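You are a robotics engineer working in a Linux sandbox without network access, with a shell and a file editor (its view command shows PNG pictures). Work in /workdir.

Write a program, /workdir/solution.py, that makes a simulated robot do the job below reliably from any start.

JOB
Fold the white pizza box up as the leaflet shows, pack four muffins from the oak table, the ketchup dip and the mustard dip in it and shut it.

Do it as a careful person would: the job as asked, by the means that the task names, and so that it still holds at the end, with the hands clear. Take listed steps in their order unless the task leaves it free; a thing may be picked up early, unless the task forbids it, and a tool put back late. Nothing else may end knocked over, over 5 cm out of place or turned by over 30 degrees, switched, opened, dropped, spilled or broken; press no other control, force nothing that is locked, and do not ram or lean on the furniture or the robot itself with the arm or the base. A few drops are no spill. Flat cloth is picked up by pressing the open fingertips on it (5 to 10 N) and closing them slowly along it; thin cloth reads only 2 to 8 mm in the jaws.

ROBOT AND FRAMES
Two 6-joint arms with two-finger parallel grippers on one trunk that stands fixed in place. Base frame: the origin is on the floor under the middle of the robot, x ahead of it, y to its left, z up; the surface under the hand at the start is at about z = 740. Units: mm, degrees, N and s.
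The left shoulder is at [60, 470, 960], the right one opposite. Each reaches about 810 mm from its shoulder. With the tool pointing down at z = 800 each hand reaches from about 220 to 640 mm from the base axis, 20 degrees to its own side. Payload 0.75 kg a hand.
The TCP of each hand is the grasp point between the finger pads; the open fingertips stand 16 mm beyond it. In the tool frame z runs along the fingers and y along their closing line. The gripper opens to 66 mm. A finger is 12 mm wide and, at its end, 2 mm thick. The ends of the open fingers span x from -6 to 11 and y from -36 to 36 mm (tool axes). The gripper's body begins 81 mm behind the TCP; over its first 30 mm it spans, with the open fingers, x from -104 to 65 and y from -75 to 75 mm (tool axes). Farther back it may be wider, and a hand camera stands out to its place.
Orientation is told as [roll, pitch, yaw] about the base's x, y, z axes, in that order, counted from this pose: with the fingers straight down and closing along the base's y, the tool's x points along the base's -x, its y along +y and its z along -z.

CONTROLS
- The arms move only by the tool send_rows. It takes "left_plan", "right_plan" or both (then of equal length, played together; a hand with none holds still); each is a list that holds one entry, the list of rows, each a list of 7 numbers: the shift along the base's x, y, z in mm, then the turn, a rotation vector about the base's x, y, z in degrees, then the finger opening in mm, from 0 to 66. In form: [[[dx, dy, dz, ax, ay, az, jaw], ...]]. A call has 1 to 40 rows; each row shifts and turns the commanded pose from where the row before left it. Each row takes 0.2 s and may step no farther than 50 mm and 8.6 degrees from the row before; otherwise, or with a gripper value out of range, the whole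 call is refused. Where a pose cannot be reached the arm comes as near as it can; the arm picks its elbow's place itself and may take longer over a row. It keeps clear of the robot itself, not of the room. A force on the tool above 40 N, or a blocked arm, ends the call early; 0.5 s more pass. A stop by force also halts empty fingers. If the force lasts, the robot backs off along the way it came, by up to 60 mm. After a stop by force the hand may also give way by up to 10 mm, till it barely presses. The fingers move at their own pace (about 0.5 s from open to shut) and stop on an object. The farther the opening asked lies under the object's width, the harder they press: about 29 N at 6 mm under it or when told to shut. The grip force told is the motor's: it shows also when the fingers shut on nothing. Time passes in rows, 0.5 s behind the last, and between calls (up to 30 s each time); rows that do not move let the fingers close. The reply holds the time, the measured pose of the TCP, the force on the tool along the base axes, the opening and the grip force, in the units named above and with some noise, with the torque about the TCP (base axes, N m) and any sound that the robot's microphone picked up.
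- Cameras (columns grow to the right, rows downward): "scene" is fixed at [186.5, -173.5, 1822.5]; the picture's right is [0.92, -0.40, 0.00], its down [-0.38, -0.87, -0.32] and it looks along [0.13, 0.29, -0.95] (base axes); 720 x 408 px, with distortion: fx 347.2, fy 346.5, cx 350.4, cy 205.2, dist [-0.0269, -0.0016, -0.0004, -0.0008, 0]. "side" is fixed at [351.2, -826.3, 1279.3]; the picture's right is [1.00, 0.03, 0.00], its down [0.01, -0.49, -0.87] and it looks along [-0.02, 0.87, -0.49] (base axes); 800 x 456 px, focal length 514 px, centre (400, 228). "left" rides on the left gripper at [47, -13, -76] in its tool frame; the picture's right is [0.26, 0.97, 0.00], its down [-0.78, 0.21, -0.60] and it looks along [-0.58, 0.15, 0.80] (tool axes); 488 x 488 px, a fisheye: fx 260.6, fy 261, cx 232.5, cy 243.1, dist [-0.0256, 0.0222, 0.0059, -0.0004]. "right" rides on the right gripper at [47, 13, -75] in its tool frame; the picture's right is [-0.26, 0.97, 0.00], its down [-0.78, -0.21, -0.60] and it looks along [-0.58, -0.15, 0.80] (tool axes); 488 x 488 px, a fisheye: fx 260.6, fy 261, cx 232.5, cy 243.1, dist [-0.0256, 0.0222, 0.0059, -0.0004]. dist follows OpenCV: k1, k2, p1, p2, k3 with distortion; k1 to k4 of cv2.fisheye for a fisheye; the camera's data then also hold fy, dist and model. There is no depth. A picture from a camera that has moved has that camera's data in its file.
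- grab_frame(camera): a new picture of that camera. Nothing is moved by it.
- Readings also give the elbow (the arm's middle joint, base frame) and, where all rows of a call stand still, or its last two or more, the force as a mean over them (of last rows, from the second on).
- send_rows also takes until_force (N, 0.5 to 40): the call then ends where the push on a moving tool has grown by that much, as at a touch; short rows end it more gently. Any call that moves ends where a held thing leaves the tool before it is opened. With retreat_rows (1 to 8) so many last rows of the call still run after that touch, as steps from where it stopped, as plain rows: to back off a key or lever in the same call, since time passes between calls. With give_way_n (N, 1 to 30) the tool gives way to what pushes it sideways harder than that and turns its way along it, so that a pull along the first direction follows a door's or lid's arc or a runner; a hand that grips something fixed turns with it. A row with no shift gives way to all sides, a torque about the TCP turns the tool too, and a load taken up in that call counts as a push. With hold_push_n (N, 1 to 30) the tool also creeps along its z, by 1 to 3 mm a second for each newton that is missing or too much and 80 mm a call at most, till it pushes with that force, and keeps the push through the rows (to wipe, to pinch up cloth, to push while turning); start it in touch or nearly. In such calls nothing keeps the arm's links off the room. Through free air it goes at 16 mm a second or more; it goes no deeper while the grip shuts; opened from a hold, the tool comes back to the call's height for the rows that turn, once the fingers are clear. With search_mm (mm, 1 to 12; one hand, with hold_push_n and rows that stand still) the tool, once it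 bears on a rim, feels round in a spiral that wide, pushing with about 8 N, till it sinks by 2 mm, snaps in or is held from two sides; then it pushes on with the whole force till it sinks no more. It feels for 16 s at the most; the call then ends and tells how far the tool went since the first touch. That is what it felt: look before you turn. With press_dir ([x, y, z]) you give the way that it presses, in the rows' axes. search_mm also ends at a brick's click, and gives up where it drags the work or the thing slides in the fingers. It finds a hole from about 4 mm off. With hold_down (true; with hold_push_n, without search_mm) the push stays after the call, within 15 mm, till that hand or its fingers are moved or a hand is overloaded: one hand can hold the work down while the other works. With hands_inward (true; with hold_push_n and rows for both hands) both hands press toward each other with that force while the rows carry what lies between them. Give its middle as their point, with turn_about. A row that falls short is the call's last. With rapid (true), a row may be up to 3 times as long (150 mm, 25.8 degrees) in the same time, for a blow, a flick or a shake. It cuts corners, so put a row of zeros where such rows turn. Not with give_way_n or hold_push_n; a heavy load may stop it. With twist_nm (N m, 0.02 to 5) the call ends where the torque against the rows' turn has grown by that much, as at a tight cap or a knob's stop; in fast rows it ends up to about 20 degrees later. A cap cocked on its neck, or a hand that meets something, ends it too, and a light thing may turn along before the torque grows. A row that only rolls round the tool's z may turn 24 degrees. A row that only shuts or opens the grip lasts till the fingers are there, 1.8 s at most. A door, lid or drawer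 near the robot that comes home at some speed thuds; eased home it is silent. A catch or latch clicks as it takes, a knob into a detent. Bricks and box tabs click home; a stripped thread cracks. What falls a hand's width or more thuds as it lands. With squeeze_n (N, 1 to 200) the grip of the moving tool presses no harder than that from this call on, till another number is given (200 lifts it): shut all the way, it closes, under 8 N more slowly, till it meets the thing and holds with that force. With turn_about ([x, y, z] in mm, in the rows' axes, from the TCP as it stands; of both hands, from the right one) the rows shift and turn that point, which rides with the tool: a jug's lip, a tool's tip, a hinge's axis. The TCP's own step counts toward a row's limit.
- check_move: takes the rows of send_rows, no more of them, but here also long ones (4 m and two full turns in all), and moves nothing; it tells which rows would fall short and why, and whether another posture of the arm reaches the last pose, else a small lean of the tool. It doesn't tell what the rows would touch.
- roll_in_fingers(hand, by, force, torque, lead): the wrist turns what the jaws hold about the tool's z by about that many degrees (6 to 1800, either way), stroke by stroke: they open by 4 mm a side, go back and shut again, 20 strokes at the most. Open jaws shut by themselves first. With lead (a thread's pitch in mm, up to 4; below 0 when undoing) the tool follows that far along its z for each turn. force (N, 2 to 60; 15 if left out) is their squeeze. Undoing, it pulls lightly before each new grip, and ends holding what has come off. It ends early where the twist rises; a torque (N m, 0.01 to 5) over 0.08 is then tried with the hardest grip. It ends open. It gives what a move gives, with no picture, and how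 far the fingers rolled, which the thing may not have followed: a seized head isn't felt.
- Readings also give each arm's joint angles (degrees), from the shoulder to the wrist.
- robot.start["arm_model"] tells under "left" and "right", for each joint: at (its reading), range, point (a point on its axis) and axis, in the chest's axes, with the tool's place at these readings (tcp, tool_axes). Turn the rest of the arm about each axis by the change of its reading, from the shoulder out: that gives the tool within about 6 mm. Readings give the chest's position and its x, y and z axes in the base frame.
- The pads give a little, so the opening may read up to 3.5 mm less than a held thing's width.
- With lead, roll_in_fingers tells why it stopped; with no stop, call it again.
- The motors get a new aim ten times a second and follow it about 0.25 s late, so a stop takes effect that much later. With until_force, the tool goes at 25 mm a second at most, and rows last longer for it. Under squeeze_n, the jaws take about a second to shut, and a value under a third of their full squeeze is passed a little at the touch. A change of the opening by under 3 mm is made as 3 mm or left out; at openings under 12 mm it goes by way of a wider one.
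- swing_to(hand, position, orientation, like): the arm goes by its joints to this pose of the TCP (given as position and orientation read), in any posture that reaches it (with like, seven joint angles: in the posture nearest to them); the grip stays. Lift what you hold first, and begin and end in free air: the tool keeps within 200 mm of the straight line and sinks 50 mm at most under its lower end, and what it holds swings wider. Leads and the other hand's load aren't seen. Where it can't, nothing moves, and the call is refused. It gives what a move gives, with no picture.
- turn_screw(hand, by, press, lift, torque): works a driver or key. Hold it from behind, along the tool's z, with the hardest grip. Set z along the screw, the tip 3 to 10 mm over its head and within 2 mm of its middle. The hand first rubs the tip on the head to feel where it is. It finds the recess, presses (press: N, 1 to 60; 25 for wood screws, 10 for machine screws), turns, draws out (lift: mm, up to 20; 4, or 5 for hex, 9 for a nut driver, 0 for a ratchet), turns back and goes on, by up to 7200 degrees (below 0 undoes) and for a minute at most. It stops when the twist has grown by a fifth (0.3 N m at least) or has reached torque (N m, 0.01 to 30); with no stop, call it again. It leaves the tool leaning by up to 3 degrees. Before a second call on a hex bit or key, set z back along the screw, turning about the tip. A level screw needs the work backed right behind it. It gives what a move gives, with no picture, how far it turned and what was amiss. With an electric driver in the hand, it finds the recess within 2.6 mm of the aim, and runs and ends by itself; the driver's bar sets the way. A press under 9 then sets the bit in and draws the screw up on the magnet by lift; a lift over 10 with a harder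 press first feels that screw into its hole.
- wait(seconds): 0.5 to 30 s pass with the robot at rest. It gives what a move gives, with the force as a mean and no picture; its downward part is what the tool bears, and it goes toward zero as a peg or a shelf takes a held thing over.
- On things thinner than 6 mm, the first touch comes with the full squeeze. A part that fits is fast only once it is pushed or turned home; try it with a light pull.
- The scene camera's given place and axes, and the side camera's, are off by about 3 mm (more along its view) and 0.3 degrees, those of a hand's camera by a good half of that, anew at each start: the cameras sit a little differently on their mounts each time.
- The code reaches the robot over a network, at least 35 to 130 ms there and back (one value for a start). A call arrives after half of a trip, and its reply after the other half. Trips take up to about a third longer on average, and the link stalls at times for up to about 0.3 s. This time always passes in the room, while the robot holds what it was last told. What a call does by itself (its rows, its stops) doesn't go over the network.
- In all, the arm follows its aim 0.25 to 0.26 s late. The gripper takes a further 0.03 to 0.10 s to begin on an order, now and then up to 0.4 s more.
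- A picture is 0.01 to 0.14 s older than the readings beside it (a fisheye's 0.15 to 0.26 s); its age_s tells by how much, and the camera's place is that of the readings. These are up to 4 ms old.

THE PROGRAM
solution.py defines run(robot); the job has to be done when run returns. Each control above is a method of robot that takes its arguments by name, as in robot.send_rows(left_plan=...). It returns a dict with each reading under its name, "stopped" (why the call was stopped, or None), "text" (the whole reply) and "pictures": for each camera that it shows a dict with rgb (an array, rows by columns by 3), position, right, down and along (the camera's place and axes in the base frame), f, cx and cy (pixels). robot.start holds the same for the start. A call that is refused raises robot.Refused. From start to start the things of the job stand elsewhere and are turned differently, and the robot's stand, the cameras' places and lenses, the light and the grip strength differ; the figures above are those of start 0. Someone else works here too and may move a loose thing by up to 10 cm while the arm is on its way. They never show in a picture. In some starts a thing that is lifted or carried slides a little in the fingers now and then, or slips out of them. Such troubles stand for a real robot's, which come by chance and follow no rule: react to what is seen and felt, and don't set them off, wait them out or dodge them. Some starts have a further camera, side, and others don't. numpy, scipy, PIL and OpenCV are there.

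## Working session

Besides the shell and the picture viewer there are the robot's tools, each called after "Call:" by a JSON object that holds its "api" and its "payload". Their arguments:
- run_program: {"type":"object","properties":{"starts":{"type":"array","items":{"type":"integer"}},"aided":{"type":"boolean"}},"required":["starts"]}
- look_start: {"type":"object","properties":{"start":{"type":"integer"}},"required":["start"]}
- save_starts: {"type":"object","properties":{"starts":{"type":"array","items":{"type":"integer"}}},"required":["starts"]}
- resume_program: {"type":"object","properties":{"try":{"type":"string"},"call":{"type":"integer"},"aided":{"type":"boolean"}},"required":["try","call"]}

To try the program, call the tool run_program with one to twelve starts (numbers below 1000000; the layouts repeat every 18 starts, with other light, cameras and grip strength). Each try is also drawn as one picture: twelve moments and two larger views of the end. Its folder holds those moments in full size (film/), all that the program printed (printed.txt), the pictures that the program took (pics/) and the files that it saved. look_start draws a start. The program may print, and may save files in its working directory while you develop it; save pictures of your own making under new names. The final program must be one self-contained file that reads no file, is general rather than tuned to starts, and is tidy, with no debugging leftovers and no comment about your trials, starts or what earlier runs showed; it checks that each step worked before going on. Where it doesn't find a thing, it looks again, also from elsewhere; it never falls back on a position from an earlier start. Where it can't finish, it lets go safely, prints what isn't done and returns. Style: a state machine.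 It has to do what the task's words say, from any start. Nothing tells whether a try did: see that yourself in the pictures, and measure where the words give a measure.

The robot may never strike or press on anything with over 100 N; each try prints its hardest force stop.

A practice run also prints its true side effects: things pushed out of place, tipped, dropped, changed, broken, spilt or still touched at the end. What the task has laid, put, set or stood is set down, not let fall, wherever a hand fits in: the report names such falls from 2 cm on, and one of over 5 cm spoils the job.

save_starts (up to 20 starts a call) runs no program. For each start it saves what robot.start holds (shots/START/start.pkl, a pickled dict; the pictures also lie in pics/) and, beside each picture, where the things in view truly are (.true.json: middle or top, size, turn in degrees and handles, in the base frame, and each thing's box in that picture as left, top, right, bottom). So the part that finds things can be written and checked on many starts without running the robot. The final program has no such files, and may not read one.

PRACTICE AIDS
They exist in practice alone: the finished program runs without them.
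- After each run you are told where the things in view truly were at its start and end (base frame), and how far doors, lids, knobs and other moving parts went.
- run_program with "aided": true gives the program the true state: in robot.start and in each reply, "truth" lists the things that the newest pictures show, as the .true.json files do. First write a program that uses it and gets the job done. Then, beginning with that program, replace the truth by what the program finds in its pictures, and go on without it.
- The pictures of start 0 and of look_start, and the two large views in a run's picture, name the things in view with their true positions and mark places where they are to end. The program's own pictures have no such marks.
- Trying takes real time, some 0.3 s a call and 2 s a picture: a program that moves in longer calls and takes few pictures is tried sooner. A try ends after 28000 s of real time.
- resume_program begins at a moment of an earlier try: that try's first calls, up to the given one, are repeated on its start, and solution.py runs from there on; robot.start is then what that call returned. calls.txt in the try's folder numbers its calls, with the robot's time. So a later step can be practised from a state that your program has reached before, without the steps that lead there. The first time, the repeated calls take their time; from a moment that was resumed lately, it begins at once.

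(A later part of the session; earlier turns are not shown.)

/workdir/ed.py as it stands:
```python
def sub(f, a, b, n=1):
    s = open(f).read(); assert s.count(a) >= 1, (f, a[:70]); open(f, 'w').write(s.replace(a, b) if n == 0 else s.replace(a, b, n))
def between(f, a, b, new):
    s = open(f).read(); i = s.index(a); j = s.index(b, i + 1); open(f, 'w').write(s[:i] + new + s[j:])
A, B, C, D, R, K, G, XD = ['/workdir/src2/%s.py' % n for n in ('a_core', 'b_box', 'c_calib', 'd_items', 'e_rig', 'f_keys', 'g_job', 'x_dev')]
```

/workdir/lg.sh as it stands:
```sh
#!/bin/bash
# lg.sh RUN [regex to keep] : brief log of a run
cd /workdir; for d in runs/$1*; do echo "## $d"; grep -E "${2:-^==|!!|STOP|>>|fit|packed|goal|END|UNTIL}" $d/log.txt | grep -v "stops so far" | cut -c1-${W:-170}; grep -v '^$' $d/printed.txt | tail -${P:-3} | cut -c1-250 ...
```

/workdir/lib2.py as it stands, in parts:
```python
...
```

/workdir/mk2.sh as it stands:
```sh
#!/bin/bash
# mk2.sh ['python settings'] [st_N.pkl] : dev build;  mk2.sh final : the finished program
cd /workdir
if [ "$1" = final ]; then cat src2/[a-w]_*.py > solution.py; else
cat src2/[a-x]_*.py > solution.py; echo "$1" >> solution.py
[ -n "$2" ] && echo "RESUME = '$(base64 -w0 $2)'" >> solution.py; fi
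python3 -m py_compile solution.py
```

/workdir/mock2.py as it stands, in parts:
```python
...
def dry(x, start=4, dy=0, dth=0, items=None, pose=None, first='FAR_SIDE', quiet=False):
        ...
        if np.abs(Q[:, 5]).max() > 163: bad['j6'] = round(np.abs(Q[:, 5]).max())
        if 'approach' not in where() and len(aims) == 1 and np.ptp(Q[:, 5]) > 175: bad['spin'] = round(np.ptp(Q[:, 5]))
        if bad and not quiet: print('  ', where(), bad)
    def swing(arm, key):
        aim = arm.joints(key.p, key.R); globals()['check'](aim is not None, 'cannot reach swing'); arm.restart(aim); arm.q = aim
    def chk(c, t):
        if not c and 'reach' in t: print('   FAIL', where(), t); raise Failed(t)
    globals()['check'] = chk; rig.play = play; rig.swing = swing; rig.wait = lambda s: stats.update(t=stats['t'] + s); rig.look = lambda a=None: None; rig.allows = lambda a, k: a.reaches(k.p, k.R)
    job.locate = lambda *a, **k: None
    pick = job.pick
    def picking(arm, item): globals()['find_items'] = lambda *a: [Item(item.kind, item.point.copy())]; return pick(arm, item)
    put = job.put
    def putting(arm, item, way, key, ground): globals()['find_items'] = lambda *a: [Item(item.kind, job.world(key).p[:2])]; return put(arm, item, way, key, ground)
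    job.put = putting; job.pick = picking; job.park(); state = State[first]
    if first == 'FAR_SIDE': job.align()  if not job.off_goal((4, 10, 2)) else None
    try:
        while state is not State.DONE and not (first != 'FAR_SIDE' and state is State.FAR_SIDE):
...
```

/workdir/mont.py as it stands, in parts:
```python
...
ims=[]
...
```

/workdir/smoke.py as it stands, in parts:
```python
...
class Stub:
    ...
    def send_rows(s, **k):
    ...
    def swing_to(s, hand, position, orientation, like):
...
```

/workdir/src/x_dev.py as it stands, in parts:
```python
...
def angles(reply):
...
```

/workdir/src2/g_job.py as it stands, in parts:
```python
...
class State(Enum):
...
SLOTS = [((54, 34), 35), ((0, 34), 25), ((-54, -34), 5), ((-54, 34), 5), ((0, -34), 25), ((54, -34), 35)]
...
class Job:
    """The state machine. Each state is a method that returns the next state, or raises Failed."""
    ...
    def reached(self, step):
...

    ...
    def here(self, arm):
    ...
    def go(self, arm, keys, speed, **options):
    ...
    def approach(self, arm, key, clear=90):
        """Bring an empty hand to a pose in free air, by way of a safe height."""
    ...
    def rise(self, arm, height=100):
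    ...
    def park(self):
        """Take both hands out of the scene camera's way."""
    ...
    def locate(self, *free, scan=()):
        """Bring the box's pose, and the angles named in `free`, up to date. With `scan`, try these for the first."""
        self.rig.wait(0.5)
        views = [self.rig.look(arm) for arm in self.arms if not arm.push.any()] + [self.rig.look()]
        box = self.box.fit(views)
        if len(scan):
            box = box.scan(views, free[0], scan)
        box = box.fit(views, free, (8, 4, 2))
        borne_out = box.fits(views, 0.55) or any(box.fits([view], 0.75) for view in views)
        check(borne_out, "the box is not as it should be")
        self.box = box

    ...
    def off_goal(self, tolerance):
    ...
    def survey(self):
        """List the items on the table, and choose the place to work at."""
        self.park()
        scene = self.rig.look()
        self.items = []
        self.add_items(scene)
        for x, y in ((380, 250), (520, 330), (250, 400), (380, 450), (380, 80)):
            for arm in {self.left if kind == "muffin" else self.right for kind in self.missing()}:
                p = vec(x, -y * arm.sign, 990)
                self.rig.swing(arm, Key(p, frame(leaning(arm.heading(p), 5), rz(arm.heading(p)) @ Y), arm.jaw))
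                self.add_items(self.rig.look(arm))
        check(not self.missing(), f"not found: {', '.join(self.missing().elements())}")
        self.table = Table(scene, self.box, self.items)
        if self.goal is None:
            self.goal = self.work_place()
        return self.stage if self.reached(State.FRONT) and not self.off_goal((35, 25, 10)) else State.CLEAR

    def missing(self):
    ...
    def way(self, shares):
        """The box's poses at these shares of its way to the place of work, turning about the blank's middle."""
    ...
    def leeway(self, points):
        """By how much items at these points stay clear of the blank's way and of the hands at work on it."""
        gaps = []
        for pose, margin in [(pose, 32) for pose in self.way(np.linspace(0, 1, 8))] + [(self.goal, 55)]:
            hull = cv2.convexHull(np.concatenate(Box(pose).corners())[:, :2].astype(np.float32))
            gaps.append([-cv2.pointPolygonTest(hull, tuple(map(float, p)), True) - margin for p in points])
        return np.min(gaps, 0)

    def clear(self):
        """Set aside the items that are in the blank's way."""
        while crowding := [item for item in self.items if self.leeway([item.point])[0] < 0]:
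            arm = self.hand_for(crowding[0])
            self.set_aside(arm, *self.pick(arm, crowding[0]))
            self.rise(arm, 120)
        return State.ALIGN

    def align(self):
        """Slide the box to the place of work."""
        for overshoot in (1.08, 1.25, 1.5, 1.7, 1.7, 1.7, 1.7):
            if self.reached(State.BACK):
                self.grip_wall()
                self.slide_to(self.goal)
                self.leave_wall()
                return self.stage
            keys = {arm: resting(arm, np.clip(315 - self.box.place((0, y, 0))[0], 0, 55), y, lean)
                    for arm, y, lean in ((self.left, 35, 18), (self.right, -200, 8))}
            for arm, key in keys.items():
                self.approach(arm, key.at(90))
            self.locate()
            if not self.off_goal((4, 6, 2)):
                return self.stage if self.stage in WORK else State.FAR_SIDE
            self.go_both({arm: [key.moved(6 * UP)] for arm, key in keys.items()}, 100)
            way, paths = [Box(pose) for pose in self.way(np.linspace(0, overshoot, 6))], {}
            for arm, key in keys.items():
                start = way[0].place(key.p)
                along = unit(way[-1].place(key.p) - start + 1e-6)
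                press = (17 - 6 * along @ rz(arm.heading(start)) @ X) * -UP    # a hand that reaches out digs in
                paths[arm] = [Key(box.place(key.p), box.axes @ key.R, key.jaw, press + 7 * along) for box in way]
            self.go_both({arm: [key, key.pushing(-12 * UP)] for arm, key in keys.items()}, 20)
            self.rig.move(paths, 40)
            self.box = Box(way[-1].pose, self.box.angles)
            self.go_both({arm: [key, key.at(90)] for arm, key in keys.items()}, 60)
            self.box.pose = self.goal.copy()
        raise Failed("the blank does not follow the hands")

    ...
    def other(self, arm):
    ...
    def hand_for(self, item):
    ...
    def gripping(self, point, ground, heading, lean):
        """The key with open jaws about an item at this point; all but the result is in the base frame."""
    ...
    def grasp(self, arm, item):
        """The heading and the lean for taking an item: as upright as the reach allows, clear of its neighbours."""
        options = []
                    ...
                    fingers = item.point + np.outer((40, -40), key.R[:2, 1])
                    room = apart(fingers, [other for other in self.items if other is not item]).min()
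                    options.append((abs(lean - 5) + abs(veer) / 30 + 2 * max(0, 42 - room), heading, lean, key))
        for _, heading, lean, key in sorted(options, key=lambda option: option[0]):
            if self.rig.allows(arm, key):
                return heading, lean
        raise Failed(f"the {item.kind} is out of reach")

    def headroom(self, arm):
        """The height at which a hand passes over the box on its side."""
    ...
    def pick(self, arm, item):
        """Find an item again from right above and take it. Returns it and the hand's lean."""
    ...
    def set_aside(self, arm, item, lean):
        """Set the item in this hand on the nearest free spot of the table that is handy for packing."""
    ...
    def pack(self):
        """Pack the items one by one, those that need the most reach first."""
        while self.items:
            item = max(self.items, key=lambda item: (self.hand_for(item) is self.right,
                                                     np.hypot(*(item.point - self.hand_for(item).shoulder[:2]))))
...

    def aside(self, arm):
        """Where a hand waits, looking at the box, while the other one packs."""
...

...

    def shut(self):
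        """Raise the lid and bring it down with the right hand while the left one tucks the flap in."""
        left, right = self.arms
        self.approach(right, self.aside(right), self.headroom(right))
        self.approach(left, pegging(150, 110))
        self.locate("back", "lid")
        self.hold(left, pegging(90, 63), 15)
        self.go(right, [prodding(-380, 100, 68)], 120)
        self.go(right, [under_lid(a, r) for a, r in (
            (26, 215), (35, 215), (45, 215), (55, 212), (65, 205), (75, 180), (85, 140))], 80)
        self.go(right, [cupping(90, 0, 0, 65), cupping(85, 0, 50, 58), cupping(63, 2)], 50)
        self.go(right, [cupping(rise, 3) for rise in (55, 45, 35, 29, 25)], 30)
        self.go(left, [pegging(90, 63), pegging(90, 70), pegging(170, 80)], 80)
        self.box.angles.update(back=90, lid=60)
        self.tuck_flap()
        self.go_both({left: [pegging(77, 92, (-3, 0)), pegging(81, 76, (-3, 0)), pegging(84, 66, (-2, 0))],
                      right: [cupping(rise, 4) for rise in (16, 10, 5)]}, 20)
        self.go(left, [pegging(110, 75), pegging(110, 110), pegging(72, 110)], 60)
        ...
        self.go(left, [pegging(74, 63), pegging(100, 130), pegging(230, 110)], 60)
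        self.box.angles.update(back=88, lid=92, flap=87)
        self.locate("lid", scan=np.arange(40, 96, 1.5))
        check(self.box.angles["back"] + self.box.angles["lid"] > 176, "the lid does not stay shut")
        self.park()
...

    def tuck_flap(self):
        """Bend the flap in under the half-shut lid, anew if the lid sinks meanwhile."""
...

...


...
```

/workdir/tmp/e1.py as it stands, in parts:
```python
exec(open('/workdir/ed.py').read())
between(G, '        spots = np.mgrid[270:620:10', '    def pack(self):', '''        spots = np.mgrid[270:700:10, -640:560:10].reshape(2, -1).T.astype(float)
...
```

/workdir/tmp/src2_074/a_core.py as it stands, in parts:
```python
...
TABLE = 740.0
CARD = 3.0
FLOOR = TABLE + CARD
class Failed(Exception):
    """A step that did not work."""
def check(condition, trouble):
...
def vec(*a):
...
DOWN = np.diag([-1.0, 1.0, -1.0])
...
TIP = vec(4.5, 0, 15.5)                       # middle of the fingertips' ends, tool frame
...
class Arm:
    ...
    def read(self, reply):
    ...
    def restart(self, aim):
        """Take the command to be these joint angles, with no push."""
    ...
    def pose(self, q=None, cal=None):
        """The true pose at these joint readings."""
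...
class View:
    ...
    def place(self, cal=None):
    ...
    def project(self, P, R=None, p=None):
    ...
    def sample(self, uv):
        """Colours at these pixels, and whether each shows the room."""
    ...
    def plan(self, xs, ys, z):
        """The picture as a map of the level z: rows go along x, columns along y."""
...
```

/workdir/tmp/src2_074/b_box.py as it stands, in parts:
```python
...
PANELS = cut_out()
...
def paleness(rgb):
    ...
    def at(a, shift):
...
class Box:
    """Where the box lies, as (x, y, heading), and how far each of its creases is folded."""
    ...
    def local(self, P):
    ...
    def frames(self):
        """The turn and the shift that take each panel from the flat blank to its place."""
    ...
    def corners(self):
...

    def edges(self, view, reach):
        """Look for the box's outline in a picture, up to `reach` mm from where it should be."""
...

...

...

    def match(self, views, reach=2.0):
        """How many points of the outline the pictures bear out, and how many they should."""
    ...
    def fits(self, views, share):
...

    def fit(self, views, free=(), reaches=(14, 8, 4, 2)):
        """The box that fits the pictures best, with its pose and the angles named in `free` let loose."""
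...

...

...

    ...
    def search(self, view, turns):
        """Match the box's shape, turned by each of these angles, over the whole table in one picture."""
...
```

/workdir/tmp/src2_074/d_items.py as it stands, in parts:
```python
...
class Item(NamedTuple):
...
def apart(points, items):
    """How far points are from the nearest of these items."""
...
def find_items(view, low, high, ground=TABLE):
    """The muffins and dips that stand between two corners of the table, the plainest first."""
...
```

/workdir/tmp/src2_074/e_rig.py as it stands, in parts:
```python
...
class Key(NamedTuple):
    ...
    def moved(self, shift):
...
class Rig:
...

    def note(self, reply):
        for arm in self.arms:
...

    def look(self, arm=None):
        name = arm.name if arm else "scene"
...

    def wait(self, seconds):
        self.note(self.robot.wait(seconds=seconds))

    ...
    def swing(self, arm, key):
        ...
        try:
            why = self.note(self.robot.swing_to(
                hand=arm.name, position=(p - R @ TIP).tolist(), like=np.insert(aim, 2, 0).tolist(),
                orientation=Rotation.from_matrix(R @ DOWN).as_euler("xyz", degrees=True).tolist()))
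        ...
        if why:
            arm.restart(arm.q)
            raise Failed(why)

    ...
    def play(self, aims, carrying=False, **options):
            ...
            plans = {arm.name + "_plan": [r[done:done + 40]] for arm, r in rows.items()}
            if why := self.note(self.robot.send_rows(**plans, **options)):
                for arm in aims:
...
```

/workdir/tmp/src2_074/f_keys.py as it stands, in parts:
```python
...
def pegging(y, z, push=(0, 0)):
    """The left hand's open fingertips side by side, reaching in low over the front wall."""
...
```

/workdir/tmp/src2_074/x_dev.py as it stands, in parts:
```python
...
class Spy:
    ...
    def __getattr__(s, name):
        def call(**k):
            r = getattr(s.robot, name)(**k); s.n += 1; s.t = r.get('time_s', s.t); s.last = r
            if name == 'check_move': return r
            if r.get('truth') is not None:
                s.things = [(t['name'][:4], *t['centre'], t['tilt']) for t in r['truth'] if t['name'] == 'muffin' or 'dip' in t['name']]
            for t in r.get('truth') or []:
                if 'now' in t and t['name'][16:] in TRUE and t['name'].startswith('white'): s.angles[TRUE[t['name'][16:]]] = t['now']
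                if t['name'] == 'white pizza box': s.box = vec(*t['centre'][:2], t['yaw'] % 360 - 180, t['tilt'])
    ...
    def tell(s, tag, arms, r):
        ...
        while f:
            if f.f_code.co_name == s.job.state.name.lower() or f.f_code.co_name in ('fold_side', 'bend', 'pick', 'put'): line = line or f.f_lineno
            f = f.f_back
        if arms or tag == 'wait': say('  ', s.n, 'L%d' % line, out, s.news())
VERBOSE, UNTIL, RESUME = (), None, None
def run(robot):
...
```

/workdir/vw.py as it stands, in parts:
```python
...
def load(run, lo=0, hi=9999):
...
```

```bash
cd /workdir && cat > tmp/e2.py <<'EOF'
exec(open('/workdir/ed.py').read())
sub(B, '''    def fit(self, views, free=(), reaches=(14, 8, 4, 2)):''', '''    def likeness(self, views):
        """How well two pictures agree on the print on the lid, if the lid is where this box has it."""
        R, t = (part[list(PANELS).index("lid")] for part in self.frames())
        P = np.dstack(np.broadcast_arrays(*np.mgrid[-64:65:2, -310:-179:2], -CARD)) @ R.T + t
        (a, seen), (b, also_seen) = (view.sample(view.project(P)) for view in views)
        seen &= also_seen
        a, b = (cv2.GaussianBlur(paleness(rgb), (0, 0), 1.5)[seen] for rgb in (a, b))
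        return np.corrcoef(a, b)[0, 1] if seen.mean() > 0.4 else 0.0

    def fit(self, views, free=(), reaches=(14, 8, 4, 2)):''')
sub(G, '''    def shut(self):
        """Raise the lid''', '''    def shut(self):
        if not (self.failures[State.SHUT] and self.is_shut()):
            self.close_lid()
            check(self.is_shut(), "the lid does not stay shut")
        self.park()
        return State.DONE

    def is_shut(self):
        """Whether the lid lies level, as it does only with its wings and its flap inside."""
        self.approach(self.left, pegging(230, 110))
        self.rig.wait(0.5)
        views = self.rig.look(self.left), self.rig.look()
        likeness, lid = max((Box(self.box.pose, dict(back=88, lid=lid)).likeness(views), lid) for lid in range(60, 100))
        return likeness > 0.8 and lid > 89

    def close_lid(self):
        """Raise the lid''')
between(G, '''        self.box.angles.update(back=88, lid=92, flap=87)''', '''    def tuck_flap(self):''', '''        self.box.angles.update(back=88, lid=92, flap=87)

''')
sub(G, '''        return self.stage if self.reached(State.FRONT) and not self.off_goal((35, 25, 10)) else State.CLEAR
''', '''        in_place = self.reached(State.FRONT) and not self.off_goal((35, 25, 10))
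        return self.stage if in_place or self.box.angles["back"] > 55 else State.CLEAR
''')
EOF
python3 tmp/e2.py; cat > tmp/t3.py <<'EOF'
import re, glob, numpy as np, collections
np.set_printoptions(precision=1, suppress=True, linewidth=200)
E = collections.defaultdict(list)
for d in sorted(glob.glob('/workdir/runs/07[45]_*')):
    st = None; rows = []; k = 0
    for l in open(d + '/log.txt'):
        if l.startswith('=='): st = l.split()[1]; k = 0
        m = re.match(r' fit (\d+) \[(.*?)\] d \[(.*?)\](.*)', l)
        if m and st not in ('CALIBRATE', 'RECOVER'):
            k += 1; fr = [tuple(map(int, x)) for x in re.findall(r' (\d+)/(\d+)(?= |$)', m.group(4))]
            rows.append((st, k, int(m.group(1)), np.array(m.group(3).split(), float), sum(a for a, b in fr) / sum(b for a, b in fr), max(a / b * (a > 80) for a, b in fr if b)))
    med = np.median([r[3] for r in rows], 0)
    for st, k, n, e, sh, best in rows:
        E[st, min(k, 4) if st != 'PACK' else 0].append((*(e - med), sh, best))
        if (np.abs(e - med) > (3.5, 3.5, 1.5)).any() and not (st == 'SHUT' and k > 3): print(d[-12:], st, k, n, e - med, '%.2f' % sh)
for key, v in E.items():
    v = np.array(v); print(key, len(v), 'sd', v[:, :3].std(0), 'mean', v[:, :3].mean(0), 'share min %.2f med %.2f  margin min %.2f' % (v[:, 3].min(), np.median(v[:, 3]), np.maximum(v[:, 3] - 0.55, v[:, 4] - 0.75).min()))
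EOF
python3 tmp/t3.py
```

```text
075_start110 SHUT 1 487 [-6.2 -0.3  2.4] 0.36
075_start110 SHUT 1 527 [-4.3  0.   0.6] 0.35
('ALIGN', 1) 20 sd [0.4 0.4 0.3] mean [0.1 0.  0. ] share min 0.71 med 0.96  margin min 0.23
('ALIGN', 2) 18 sd [0.3 0.3 0.2] mean [ 0.2 -0.1 -0.1] share min 0.94 med 0.98  margin min 0.39
('ALIGN', 3) 14 sd [0.2 0.3 0.3] mean [ 0.1 -0.  -0.1] share min 0.92 med 0.98  margin min 0.37
('FAR_SIDE', 1) 18 sd [0.3 0.4 0.3] mean [ 0.1 -0.1 -0.1] share min 0.95 med 0.96  margin min 0.40
('FAR_SIDE', 2) 18 sd [0.4 0.4 0.3] mean [ 0.1 -0.1 -0. ] share min 0.72 med 0.86  margin min 0.24
('NEAR_SIDE', 1) 20 sd [0.4 0.4 0.3] mean [ 0.1 -0.2 -0.1] share min 0.84 med 0.94  margin min 0.29
('NEAR_SIDE', 2) 19 sd [0.3 0.4 0.3] mean [ 0.2 -0.3 -0.1] share min 0.79 med 0.87  margin min 0.24
('BACK_EARS', 1) 18 sd [0.3 0.5 0.3] mean [ 0.  -0.1 -0.1] share min 0.75 med 0.83  margin min 0.20
('FRONT_EARS', 1) 18 sd [0.3 0.5 0.3] mean [ 0.2 -0.2  0. ] share min 0.83 med 0.88  margin min 0.28
('FRONT', 1) 18 sd [0.3 0.4 0.4] mean [ 0.3 -0.2 -0. ] share min 0.84 med 0.89  margin min 0.29
('ROLL', 1) 18 sd [0.3 0.4 0.3] mean [-0.1  0.   0. ] share min 0.86 med 0.92  margin min 0.31
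('BACK', 1) 18 sd [0.3 0.4 0.3] mean [-0.3  1.5 -0.1] share min 0.80 med 0.91  margin min 0.25
('BACK', 2) 18 sd [0.6 0.5 0.3] mean [-0.6 -0.1  0.1] share min 0.75 med 0.91  margin min 0.20
('WINGS', 1) 18 sd [0.5 0.5 0.4] mean [-0.1 -0.   0.1] share min 0.80 med 0.89  margin min 0.25
('WINGS', 2) 18 sd [0.5 0.7 0.3] mean [-0.  -0.  -0.1] share min 0.68 med 0.89  margin min 0.13
('FLAP', 1) 18 sd [0.5 0.7 0.4] mean [-0.5  0.1  0. ] share min 0.71 med 0.85  margin min 0.16
('PACK', 0) 110 sd [0.5 0.7 0.2] mean [-0.2  0.4 -0. ] share min 0.64 med 0.82  margin min 0.15
('SHUT', 1) 26 sd [1.9 0.8 0.6] mean [-0.2  0.4  0.1] share min 0.32 med 0.82  margin min -0.23
('SHUT', 2) 18 sd [0.4 0.3 0.2] mean [0.2 0.1 0. ] share min 0.62 med 0.76  margin min 0.07
('SHUT', 3) 18 sd [0.6 0.7 0.3] mean [ 0.3 -0.2  0.4] share min 0.59 med 0.71  margin min 0.08
('SHUT', 4) 18 sd [1.2 0.6 0.5] mean [ 0.1 -0.4  0.1] share min 0.50 med 0.63  margin min -0.05
('ALIGN', 4) 3 sd [0.1 0.4 0.4] mean [-0.  -0.1 -0.1] share min 0.98 med 0.98  margin min 0.43
```

```bash
cd /workdir && cat > tmp/e3.py <<'EOF'
exec(open('/workdir/ed.py').read())
sub(G, 'box.fits(views, 0.55)', 'box.fits(views, 0.5)')
sub(B, '''    def edges(self, view, reach):''', '''    def gap(self, points):
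        """How far points of the table lie outside the box, seen from above."""
        hull = cv2.convexHull(np.concatenate(self.corners())[:, :2].astype(np.float32))
        return np.array([-cv2.pointPolygonTest(hull, tuple(map(float, p)), True) for p in points])

    def edges(self, view, reach):''')
between(G, '''        gaps = []
''', '''    def clear(self):''', '''        gaps = [Box(pose).gap(points) - 32 for pose in self.way(np.linspace(0, 1, 8))]
        return np.min(gaps + [Box(self.goal).gap(points) - 55], 0)

''')
sub(G, '''                    room = apart(fingers, [other for other in self.items if other is not item]).min()
                    options.append((abs(lean - 5) + abs(veer) / 30 + 2 * max(0, 42 - room), heading, lean, key))
''', '''                    room = apart(fingers, [other for other in self.items if other is not item]).min()
                    to_wall = self.box.gap(fingers).min() if self.reached(State.BACK_EARS) else np.inf
                    cost = abs(lean - 5) + abs(veer) / 30 + 2 * max(0, 42 - room) + max(0, 25 - to_wall)
                    options.append((cost, heading, lean, key))
''')
sub(XD, '''        def call(**k):
''', '''        def call(**k):
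            if s.n + 1 in DROP and name == 'send_rows':
                for key in k:
                    if key.endswith('_plan'):
                        k[key] = [[list(r) for r in k[key][0]]]
                        for r in k[key][0][DROP[s.n + 1]:DROP[s.n + 1] + 4]: r[6] = 60
''')
sub(XD, 'VERBOSE, UNTIL, RESUME = (), None, None', 'VERBOSE, UNTIL, RESUME, DROP = (), None, None, {}')
EOF
python3 tmp/e3.py; sed -n '/== PACK/,/== SHUT/p' runs/075_start103/log.txt | cut -c1-120 | head -48; grep -nE '^ *(30[0-9]|31[0-9]|32[0-9]|33[0-9]|34[0-9]|35[0-9])[ .:]' runs/075_start103/calls.txt | grep send_rows | cut -c1-140 | head -30; ls runs/075_start103/*.pkl
```

```text
== PACK call 280 t 737 
 281 L1506 l [0 240 130] off [0.7 -0.3 0.8] w50.4 f0 F[7 -6 -1] 
 283 L1507 
 fit 286 [380.5 19.5 3.3] d [-2.5 -1.5 0.3] back 18.0/90.4 147/192 47/61 276/353
 288 L1456 r [61 -469 51] off [-0.8 0.1 1.1] w65.9 f0 F[3 1 3] 
 290 L1457 
 292 L1468 r [59 -469 6] off [-0.9 -0.1 0.4] w65.9 f0 F[2 0 3] 
 293 L1469 r [59 -469 6] off [-2.5 0.1 -1.7] w46.5 f5 F[-2 1 2] 
 294 L1476 r [55 -34 45] off [0 -0.7 0.5] w46.5 f5 F[3 3 3] back=18
 295 L1477 r [55 -34 9] off [-1 -1.1 -1.3] w46.5 f6 F[-3 -4 3] 
 296 L1478 r [55 -34 9] off [-0.7 -0.8 -1.4] w56.6 f0 F[7 8 1] 
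 297 L1479 r [55 -34 80] off [1.1 2 5.8] w65.5 f0 F[16 18 0] 
 298 L1480 
 300 L1518 r [55 -234 153] off [0.2 1.1 1.4] w65.5 f0 F[9 6 -0] 
 301 L1506 l [0 240 130] off [0.6 -0.5 1.1] w50.4 f0 F[-7 4 -1] 
 303 L1507 
 fit 306 [380 19.6 3.1] d [-3 -1.4 0.1] back 18.3/18.1 148/196 123/125 265/353
 308 L1456 r [-64 -468 51] off [-0.9 -1 1.8] w65.5 f0 F[1 -1 4] 
 310 L1457 
 312 L1468 r [-64 -468 6] off [-0.3 0.2 0.3] w65.5 f0 F[2 0 3] 
 313 L1469 r [-64 -468 6] off [-1 0.5 -0.3] w46.8 f7 F[-2 1 5] 
 314 L1476 r [1 -34 45] off [-1.2 -0.1 -0.1] w46.8 f6 F[2 2 3] 
 315 L1477 r [1 -34 9] off [-1.1 0.4 -0.1] w46.8 f7 F[3 2 4] 
 316 L1478 r [1 -34 9] off [-1 0.4 -0.1] w56.8 f0 F[-1 -1 -0] 
 317 L1479 r [1 -34 80] off [-0.1 0.8 2.5] w65.8 f0 F[-0 -1 -6] 
 318 L1480 
 320 L1518 r [1 -234 154] off [-0.7 0.7 2.3] w65.8 f0 F[8 6 -1] 
 321 L1506 r [0 -420 230] off [-0.7 -0.2 -0.4] w59.8 f0 F[-9 3 -1] 
 323 L1507 
 fit 326 [379.9 20.4 3.1] d [-3.1 -0.6 0.1] back 18.1/18.1 146/197 289/329 279/352
 328 L1456 l [170 306 51] off [-1 -0.2 -0.2] w65.9 f0 F[-0 -0 2] 
 330 L1457 
 332 L1468 l [172 305 6] off [-0.2 0 -0.5] w65.9 f0 F[2 -1 3] 
 333 L1469 l [172 305 6] off [-1.9 1 -2 ] w37.7 f1 F[-5 2 3] 
 334 L1476 l [55 34 45] off [-2 0.3 -0.7] w37.1 f4 F[2 -2 2] 
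 335 L1477 l [55 34 9] off [-1.5 -0.3 -0.6] w37.1 f4 F[2 -2 3] 
 336 L1478 l [55 34 9] off [-2 -0.3 -1.6] w57.1 f0 F[-2 2 2] 
 337 L1479 l [55 34 80] off [-0.6 -0.8 1.3] w65.9 f0 F[0 0 -5] 
 338 L1480 
 340 L1518 l [55 34 80] off [-0.4 -1.3 2.5] w65.9 f0 F[1 -1 -6] 
 341 L1506 r [-0 -420 230] off [-1.1 -0.8 -0.1] w59.8 f0 F[9 -4 -1] 
 343 L1507 
 fit 346 [379.4 21.4 3.2] d [-3.6 0.4 0.2] back 17.9/18.1 54/55 280/325 268/348
 348 L1456 l [60 312 51] off [-0.8 -1.2 0.8] w65.9 f0 F[2 -1 4] 
 350 L1457 
 352 L1468 l [61 312 6] off [-0.1 0.4 0.5] w65.9 f0 F[1 -0 4] 
 353 L1469 l [61 312 6] off [-1.9 1 -2.2] w39.1 f3 F[-0 -0 3] 
 354 L1476 l [1 34 45] off [-0.5 0.6 -0.4] w39.1 f2 F[1 -2 4] 
300:300 769.5 s send_rows
301:301 770.9 s send_rows
308:308 777.2 s send_rows
312:312 781.0 s send_rows
313:313 783.6 s send_rows
314:314 790.2 s send_rows
315:315 792.0 s send_rows
316:316 794.2 s send_rows
317:317 796.0 s send_rows
320:320 800.0 s send_rows
321:321 803.2 s send_rows
328:328 810.3 s send_rows
332:332 814.0 s send_rows
333:333 817.5 s send_rows
334:334 822.0 s send_rows
335:335 823.8 s send_rows
336:336 825.1 s send_rows
337:337 826.9 s send_rows
340:340 828.9 s send_rows
341:341 830.3 s send_rows
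348:348 836.1 s send_rows
352:352 839.8 s send_rows
353:353 842.8 s send_rows
354:354 847.0 s send_rows
355:355 848.8 s send_rows
356:356 850.2 s send_rows
357:357 852.0 s send_rows
runs/075_start103/st_0.pkl
runs/075_start103/st_119.pkl
runs/075_start103/st_145.pkl
runs/075_start103/st_171.pkl
runs/075_start103/st_188.pkl
runs/075_start103/st_199.pkl
runs/075_start103/st_215.pkl
runs/075_start103/st_238.pkl
runs/075_start103/st_266.pkl
runs/075_start103/st_280.pkl
runs/075_start103/st_30.pkl
runs/075_start103/st_37.pkl
runs/075_start103/st_400.pkl
runs/075_start103/st_51.pkl
runs/075_start103/st_71.pkl
runs/075_start103/st_95.pkl
runs/075_start103/views.pkl
```

```bash
cd /workdir && cat > tmp/drop.py <<'EOF'
VERBOSE = [s.name for s in State]
PLAN = {0: 13, 3: 6, 5: 13}
_put = Job.put; _count = [0]
def put(self, *a):
    if _count[0] in PLAN: DROP[self.rig.robot.n + 1] = PLAN[_count[0]]
    _count[0] += 1
    return _put(self, *a)
Job.put = put
EOF
./mk2.sh "$(cat tmp/drop.py)" runs/075_start103/st_280.pkl && python3 mock2.py 400 | tail -2
```

```text
   wings:1414 bend:1282 approach:1024 {'j6': 166}
   wings:1414 bend:1286 {'spin': 212}Traceback (most recent call last):
  File "/workdir/mock2.py", line 57, in <module>
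    for x in sys.argv[1:] or ['392']: dry(float(x))
                                      ~~~^^^^^^^^^^
  File "/workdir/mock2.py", line 52, in dry
    state = getattr(job, state.name.lower())()
  File "<string>", line 1544, in shut
  File "<string>", line 1553, in is_shut
  File "<string>", line 1553, in <genexpr>
  File "<string>", line 476, in likeness
  File "<string>", line 476, in <genexpr>
AttributeError: 'NoneType' object has no attribute 'sample'
```

Call:
{"api": "resume_program", "payload": {"try": "075_start103", "call": 280, "aided": true}}

```text
start 103: the program ran to its end; ended at 901 s after 135 calls; force stops 0; side effects: sale mustard was dropped, not set down; mustard dip was let fall 13 cm into its place; picture: runs/076_start103/film.png
truly, at the start (base frame, mm): white pizza box middle [332.0, 71.0, 741.0], turned 159.0 degrees; muffin middle [538.0, 335.0, 756.0], turned 98.0 degrees; white pizza box inside top [332.0, 69.0, 743.0], turned 159.0 degrees; muffin middle [426.0, 337.0, 756.0], turned 51.0 degrees; muffin middle [331.0, 352.0, 756.0], turned -3.0 degrees; muffin middle [257.0, 330.0, 756.0], turned -13.0 degrees; ketchup dip middle [346.0, -394.0, 755.0], turned 49.0 degrees; mustard dip middle [468.0, -444.0, 755.0], turned 124.0 degrees; white pizza box inner wall middle [399.0, 248.0, 741.0], turned to -0.0 degrees (shut 90.0, open 0.0); white pizza box wall top middle [387.0, 218.0, 741.0], turned to -0.0 degrees (shut 90.0, open 0.0); white pizza box front wall middle [376.0, 188.0, 741.0], turned to -0.0 degrees (shut 90.0, open 0.0); white pizza box right front ear middle [263.0, 228.0, 741.0], turned to -0.0 degrees (shut 90.0, open 0.0); white pizza box left front ear middle [488.0, 144.0, 741.0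], turned to -0.0 degrees (shut 90.0, open 0.0); white pizza box back wall middle [288.0, -46.0, 741.0], turned to -0.0 degrees (shut 90.0, open 0.0); white pizza box lid middle [246.0, -159.0, 741.0], turned to 0.0 degrees (shut 90.0, open 0.0); white pizza box left back ear middle [402.0, -86.0, 741.0], turned to 0.0 degrees (shut 90.0, open 0.0)
truly, at the end (base frame, mm): white pizza box middle [383.0, 21.0, 751.0], turned -177.0 degrees; muffin middle [538.0, 335.0, 756.0], turned 98.0 degrees; white pizza box inside top [384.0, 20.0, 752.0], turned -177.0 degrees; muffin middle [426.0, 337.0, 756.0], turned 51.0 degrees; muffin middle [331.0, 352.0, 756.0], turned -3.0 degrees; muffin middle [257.0, 330.0, 756.0], turned -13.0 degrees; ketchup dip middle [343.0, -450.0, 755.0], turned 38.0 degrees; mustard dip middle [444.0, -236.0, 759.0], turned 120.0 degrees; white pizza box right back ear middle [326.0, -78.0, 771.0], turned to 88.7 degrees (shut 90.0, open 0.0); white pizza box left back ear middle [450.0, -72.0, 771.0], turned to 88.9 degrees (shut 90.0, open 0.0); white pizza box wall top middle [379.0, 109.0, 816.0], turned to 88.2 degrees (shut 90.0, open 0.0); white pizza box right side middle [292.0, 14.0, 779.0], turned to 89.2 degrees (shut 90.0, open 0.0); white pizza box left side middle [475.0, 23.0, 779.0], turned to 89.2 degrees (shut 90.0, open 0.0); white pizza box back wall middle [389.0, -103.0, 742.0], turned to 7.4 degrees (shut 90.0, open 0.0); white pizza box inner wall middle [379.0, 108.0, 788.0], turned to 91.0 degrees (shut 90.0, open 0.0); white pizza box front wall middle [379.0, 115.0, 788.0], turned to 89.5 degrees (shut 90.0, open 0.0)
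truly, parts that move: white pizza box inner wall turns from 90 (shut) to 0 (open) degrees: -0 at the start, -0 to 110 on the way, 91 at the end; white pizza box wall top turns from 90 (shut) to 0 (open) degrees: -0 at the start, -0 to 96.7 on the way, 88.2 at the end; white pizza box front wall turns from 90 (shut) to 0 (open) degrees: -0 at the start, -0.1 to 90.4 on the way, 89.5 at the end; white pizza box right front ear turns from 90 (shut) to 0 (open) degrees: -0 at the start, -27.9 to 149.1 on the way, 89.6 at the end; white pizza box left front ear turns from 90 (shut) to 0 (open) degrees: -0 at the start, -34 to 149.1 on the way, 89.6 at the end; white pizza box back wall turns from 90 (shut) to 0 (open) degrees: -0 at the start, -1.6 to 90.4 on the way, 7.4 at the end; white pizza box lid turns from 90 (shut) to 0 (open) degrees: 0 at the start, -3.3 to 13.5 on the way, -2.6 at the end; white pizza box left back ear turns from 90 (shut) to 0 (open) degrees: 0 at the start, -16.5 to 149.4 on the way, 88.9 at the end
Could not find the muffins and the dips: not found: mustard. Not done: pack the muffins and the dips, shut the lid.
```

```bash
cd /workdir && sed -i 's/    job.locate = lambda \*a, \*\*k: None/    job.locate = lambda *a, **k: None; job.is_shut = lambda: True/' mock2.py; ./lg.sh 076 | head -20; ls runs/076_start103/pics | grep png | head -30 | tr '\n' ' '
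```

```text
## runs/076_start103
== PACK call 280 t 0 
 fit 286 [380.5 19.4 3.3] d [-2.5 -1.6 0.3] back 18.0/None 143/199 49/61 276/353
!! FAILED 299 the mustard is not where it was set down 
== RECOVER call 299 t 767 
 fit 308 [384.3 16.2 2.4] d [1.3 -4.8 -0.6] 343/360
== SURVEY call 308 t 780 flap=65 lid=-3
!! FAILED 321 not found: mustard 
== RECOVER call 321 t 793 
 fit 330 [384.3 16.4 2.4] d [1.3 -4.6 -0.6] 344/360
== SURVEY call 330 t 805 
!! FAILED 343 not found: mustard 
== RECOVER call 343 t 818 
 fit 352 [384.3 16.3 2.4] d [1.3 -4.7 -0.6] 342/360
== SURVEY call 352 t 830 
!! FAILED 365 not found: mustard 
== RECOVER call 365 t 843 
 fit 374 [384.3 16.3 2.3] d [1.3 -4.7 -0.7] 343/360
== SURVEY call 374 t 855 
!! FAILED 387 not found: mustard 
327_left.png 328_right.png 329_scene.png 334_right.png 342_right.png 351_scene.png 354_scene.png 356_right.png 358_right.png 360_right.png 362_right.png 364_right.png 373_scene.png 376_scene.png 378_right.png 380_right.png 382_right.png 384_right.png 386_right.png 395_scene.png 398_scene.png 400_right.png 402_right.png 404_right.png 406_right.png 408_right.png 417_scene.png 420_scene.png 422_right.png 424_right.png 
```

```bash
cd /workdir && python3 mont.py tmp/v.png 3 1 runs/076_start103/pics/{356,358,364}_right.png && python3 - <<'EOF'
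import cv2, numpy as np
a = cv2.imread('/workdir/tmp/v.png'); s = cv2.imread('/workdir/runs/076_start103/pics/354_scene.png'); s = cv2.resize(s[60:330, 200:600], None, fx=2, fy=2)
out = np.zeros((a.shape[0] + s.shape[0], a.shape[1], 3), np.uint8); out[:a.shape[0]] = a; out[a.shape[0]:, :s.shape[1]] = s
cv2.imwrite('/workdir/tmp/v.png', out)
EOF
```

```text
(no output)
```

View /workdir/tmp/v.png

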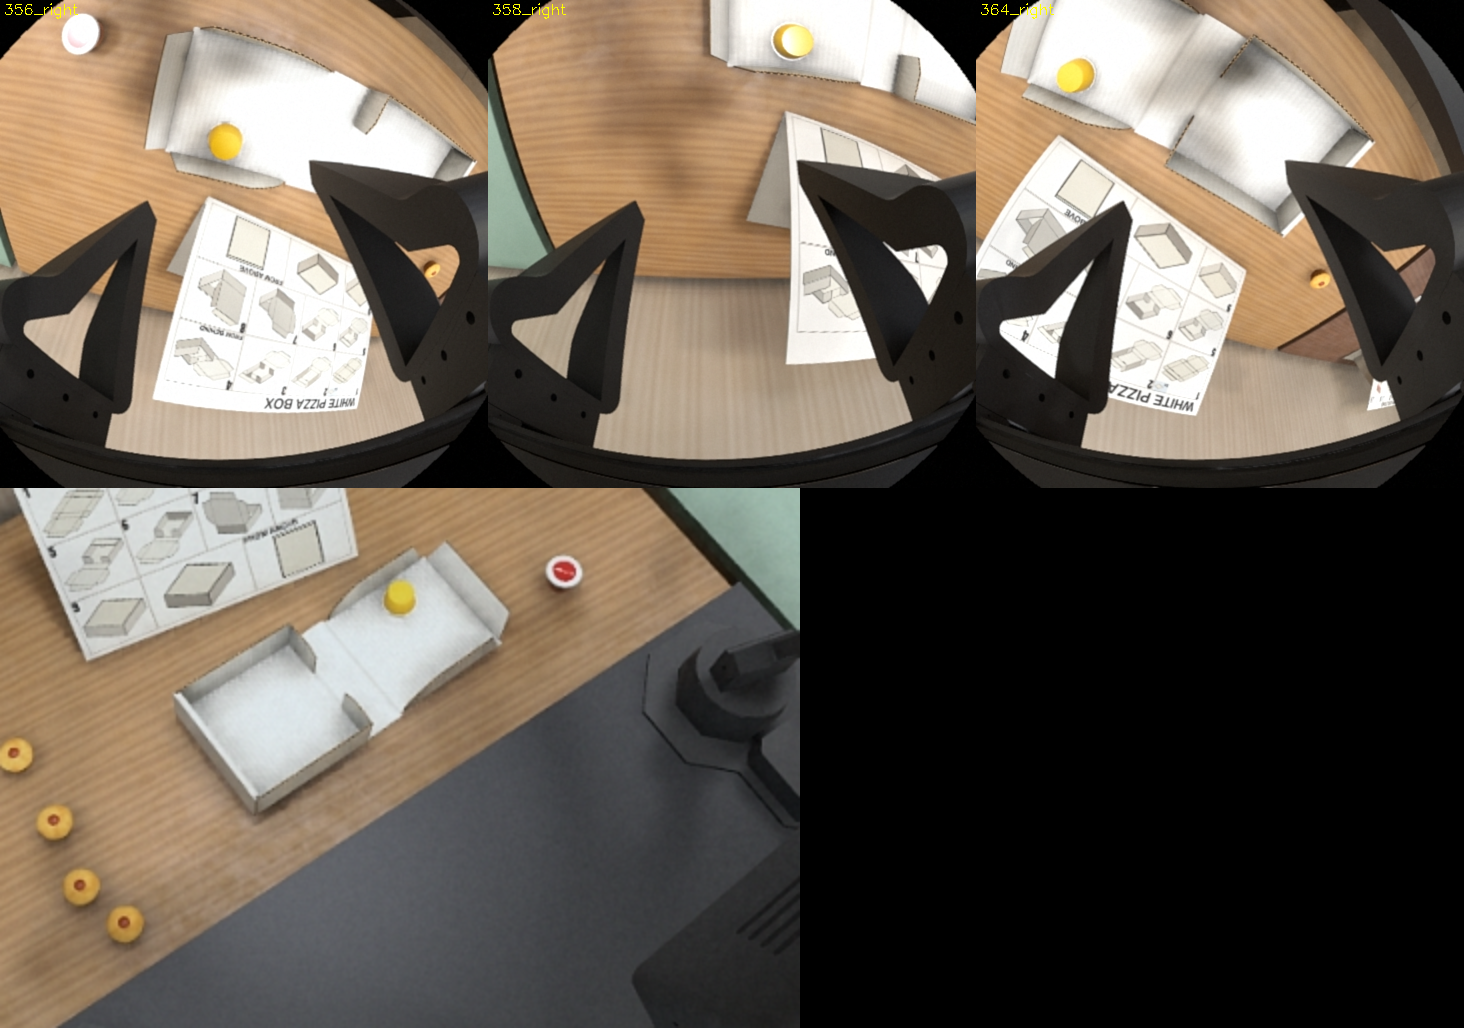

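```bash
cd /workdir && cat > tmp/t4.py <<'EOF'
exec(open('/workdir/vw.py').read())
tiles = []
for d in sorted(glob.glob('/workdir/runs/07[0-5]_*')):
    try: vs = load(os.path.basename(d), 30)
    except AssertionError: continue
    for v in vs:
        if v.name != 'right': continue
        for n, x, y, z, t in v.things:
            if n in ('ketc', 'must') and z < 765:
                P = vec(x, y, z + 15); dist = np.linalg.norm(P - v.p); uv = v.project(P[None])[0]
                if dist < 175 and abs(uv[0] - 270) < 70 and 100 < uv[1] < 300:
                    ground = FLOOR if z > 757 else TABLE
                    f = [i for i in find_items(v, P[:2] - 15, P[:2] + 15, ground) if np.hypot(*(i.point - P[:2])) < 14]
                    ok = any(i.kind[:4] == n for i in f)
                    rgb, _ = v.plan(x + np.arange(-35, 35.), y + np.arange(-35, 35.), ground + 31)
                    t = np.ascontiguousarray(rgb[..., ::-1].clip(0, 255).astype(np.uint8))
                    if not ok: cv2.rectangle(t, (0, 0), (69, 69), (0, 0, 255), 3); print(d[-12:], v.n, n, (x, y, z), f)
                    tiles.append(t)
while len(tiles) % 20: tiles.append(tiles[0] * 0)
cv2.imwrite('/workdir/tmp/v.png', np.vstack([np.hstack(tiles[i:i + 20]) for i in range(0, len(tiles), 20)]))
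EOF
python3 tmp/t4.py
```

```text
/071_start11 350 ketc (382.0, -393.0, 755.0) []
075_start110 302 must (549.0, -404.0, 755.0) []
```

View /workdir/tmp/v.png

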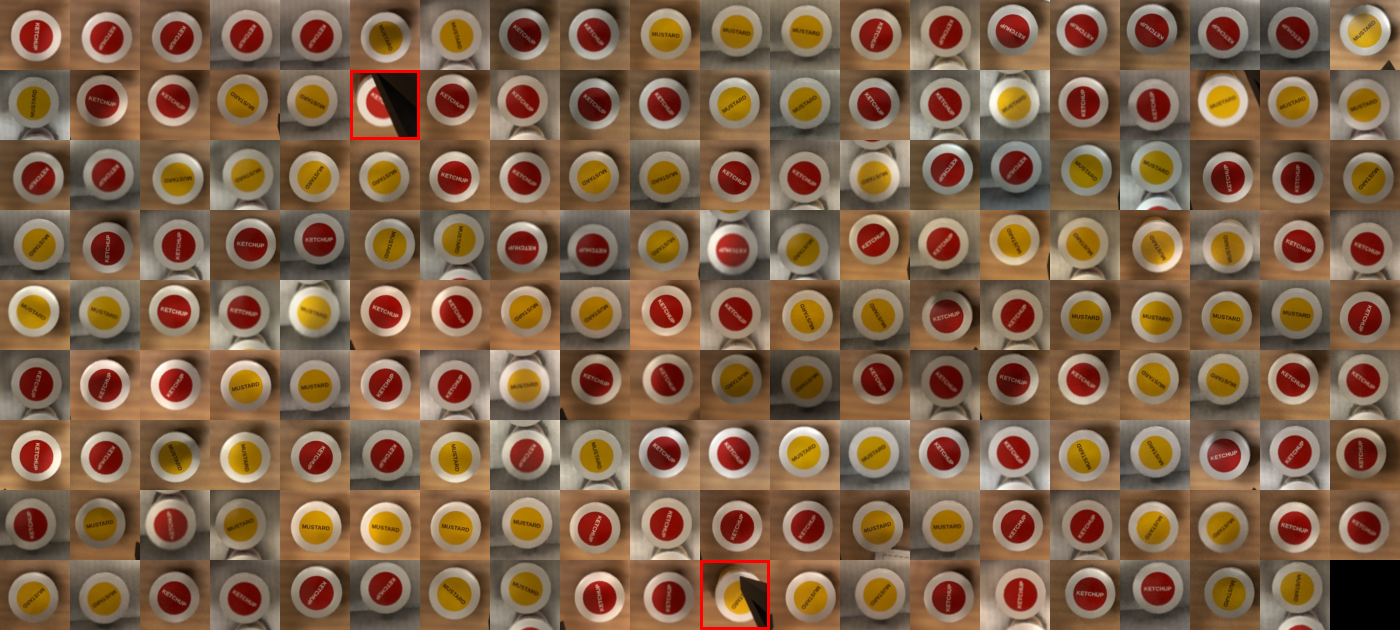

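```bash
cd /workdir && cat > tmp/e4.py <<'EOF'
exec(open('/workdir/ed.py').read())
sub(A, 'import re\n', '''"""Fold a pizza box from its flat blank, pack four muffins and two dips in it, and shut it.

The blank's known outline calibrates both arms and all cameras. Each step then fits a hinged
model of the box to new pictures, moves in the box's frame and checks what came of it. Folded
card springs back, so most creases are bent past their place and held there till they have set.
Lengths are in mm, angles in degrees and forces in N.
"""
import re
''')
between(R, '    def note(self, reply):', '    def look(self', '''    def call(self, control, **arguments):
        """Use one of the robot's controls. Returns why it was refused or cut short, if it was."""
        try:
            reply = getattr(self.robot, control)(**arguments)
        except self.robot.Refused as refusal:
            return str(refusal)
        for arm in self.arms:
            arm.read(reply)
        self.clicks += sum(line.count("click") for line in re.findall("heard.*", reply["text"]))
        short = re.search(".*out of reach.*", reply["text"])
        return reply["stopped"] or short and short.group()

''')
sub(R, 'self.note(self.robot.wait(seconds=seconds))', 'self.call("wait", seconds=seconds)')
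between(R, '''        try:
            why = self.note(self.robot.swing_to(''', '''            arm.restart(arm.q)
            raise Failed(why)''', '''        if why := self.call("swing_to", hand=arm.name, position=(p - R @ TIP).tolist(), like=np.insert(aim, 2, 0).tolist(),
                            orientation=Rotation.from_matrix(R @ DOWN).as_euler("xyz", degrees=True).tolist()):
''')
sub(R, 'self.note(self.robot.send_rows(**plans, **options))', 'self.call("send_rows", **plans, **options)')
between(G, '''        while crowding := ''', '''    def align(self):''', '''        for item in self.crowding():
            arm = self.hand_for(item)
            self.set_aside(arm, *self.pick(arm, item))
            self.rise(arm, 120)
        check(not self.crowding(), "there is no room on the table")
        return State.ALIGN

    def crowding(self):
        return [item for item in self.items if self.leeway([item.point])[0] < 0]

''')
between(G, '''        while self.items:
''', '''    def aside(self, arm):''', '''        def urgency(item):
            arm = self.hand_for(item)
            return arm is self.right, np.hypot(*(item.point - arm.shoulder[:2]))

        for _ in range(16):
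            if not self.items:
                return State.SHUT
            self.stow(max(self.items, key=urgency))
        raise Failed("the items cannot be brought within easy reach")

    def stow(self, item):
        """Set an item in a free place of the box or, if the hand has to lean too far for that, nearer by."""
        arm = self.hand_for(item)
        self.approach(self.other(arm), self.aside(self.other(arm)), self.headroom(self.other(arm)))
        self.locate("back", scan=np.arange(8, 40, 2))
        slot, most = max(SLOTS[::-arm.sign], key=lambda slot: min(apart(vec(*slot[0]), self.packed), 45))
        check(apart(vec(*slot), self.packed) > 35, "there is no room left in the box")
        item, lean = self.pick(arm, item)
        if lean > most:
            return self.set_aside(arm, item, lean)
        key = self.gripping(self.box.place((*slot, 0))[:2], FLOOR, self.box.pose[2], lean)
        high = self.headroom(arm)
        over = [key.at(high).moved(-200 * Y), key.at(110).moved(-50 * Y)] if arm is self.right else []
        point = self.put(arm, item, [self.here(arm).at(high), *over, key.at(80)], key, FLOOR)
        self.packed.append(Item(item.kind, self.box.local(vec(*point, 0))[:2]))
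        self.go(arm, [key.at(80), *over[::-1]], 120)

''')
sub(XD, "('fold_side', 'bend', 'pick', 'put')", "('fold_side', 'bend', 'pick', 'put', 'stow', 'close_lid', 'tuck_flap')")
EOF
python3 tmp/e4.py && sed -i 's/^PLAN = .*/PLAN = {0: 2, 3: 3, 5: 6, 7: 14}/' tmp/drop.py && ./mk2.sh 'VERBOSE = ()' && python3 smoke.py | tail -1 | cut -c1-100 && python3 mock2.py 400 | tail -1 && ./mk2.sh "$(cat tmp/drop.py)" runs/075_start103/st_280.pkl
```

```text
Could not find the muffins and the dips: not found: ketchup. Not done: fold up the far side, fold up
400.0 0 0 DONE 193 631
```

Call:
{"api": "resume_program", "payload": {"try": "075_start103", "call": 280, "aided": true}}

```text
start 103: the program ran to its end; ended at 1151 s after 282 calls; force stops 0; side effects: none; picture: runs/077_start103/film.png
truly, at the start (base frame, mm): white pizza box middle [332.0, 71.0, 741.0], turned 159.0 degrees; muffin middle [538.0, 335.0, 756.0], turned 98.0 degrees; white pizza box inside top [332.0, 69.0, 743.0], turned 159.0 degrees; muffin middle [426.0, 337.0, 756.0], turned 51.0 degrees; muffin middle [331.0, 352.0, 756.0], turned -3.0 degrees; muffin middle [257.0, 330.0, 756.0], turned -13.0 degrees; ketchup dip middle [346.0, -394.0, 755.0], turned 49.0 degrees; mustard dip middle [468.0, -444.0, 755.0], turned 124.0 degrees; white pizza box inner wall middle [399.0, 248.0, 741.0], turned to -0.0 degrees (shut 90.0, open 0.0); white pizza box wall top middle [387.0, 218.0, 741.0], turned to -0.0 degrees (shut 90.0, open 0.0); white pizza box front wall middle [376.0, 188.0, 741.0], turned to -0.0 degrees (shut 90.0, open 0.0); white pizza box right front ear middle [263.0, 228.0, 741.0], turned to -0.0 degrees (shut 90.0, open 0.0); white pizza box left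 front ear middle [488.0, 144.0, 741.0], turned to -0.0 degrees (shut 90.0, open 0.0); white pizza box back wall middle [288.0, -46.0, 741.0], turned to -0.0 degrees (shut 90.0, open 0.0); white pizza box lid middle [246.0, -159.0, 741.0], turned to 0.0 degrees (shut 90.0, open 0.0); white pizza box left back ear middle [402.0, -86.0, 741.0], turned to 0.0 degrees (shut 90.0, open 0.0)
truly, at the end (base frame, mm): white pizza box middle [383.0, 22.0, 741.0], turned -177.0 degrees; white pizza box inside top [383.0, 20.0, 743.0], turned -177.0 degrees; muffin middle [381.0, 56.0, 759.0], turned 83.0 degrees; muffin middle [331.0, -18.0, 764.0], turned 92.0 degrees; muffin middle [327.0, 52.0, 759.0], turned 27.0 degrees; ketchup dip middle [386.0, -13.0, 758.0], turned 37.0 degrees; mustard dip middle [438.0, -11.0, 758.0], turned 123.0 degrees; spindle middle [475.0, -880.0, 824.0], turned -90.0 degrees
truly, parts that move: white pizza box inner wall turns from 90 (shut) to 0 (open) degrees: -0 at the start, -0 to 91 on the way, 89.5 at the end; white pizza box wall top turns from 90 (shut) to 0 (open) degrees: -0 at the start, -0 to 89.8 on the way, 89.8 at the end; white pizza box front wall turns from 90 (shut) to 0 (open) degrees: -0 at the start, -0 to 90.4 on the way, 89.5 at the end; white pizza box right front ear turns from 90 (shut) to 0 (open) degrees: -0 at the start, -0 to 90.2 on the way, 89.6 at the end; white pizza box left front ear turns from 90 (shut) to 0 (open) degrees: -0 at the start, -0 to 90.2 on the way, 89.6 at the end; white pizza box back wall turns from 90 (shut) to 0 (open) degrees: -0 at the start, -0 to 90.4 on the way, 88 at the end; white pizza box lid turns from 90 (shut) to 0 (open) degrees: 0 at the start, -1.4 to 93.1 on the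 way, 93.1 at the end; white pizza box left back ear turns from 90 (shut) to 0 (open) degrees: 0 at the start, 0 to 90.3 on the way, 89.8 at the end
The box is folded, packed and shut.
```

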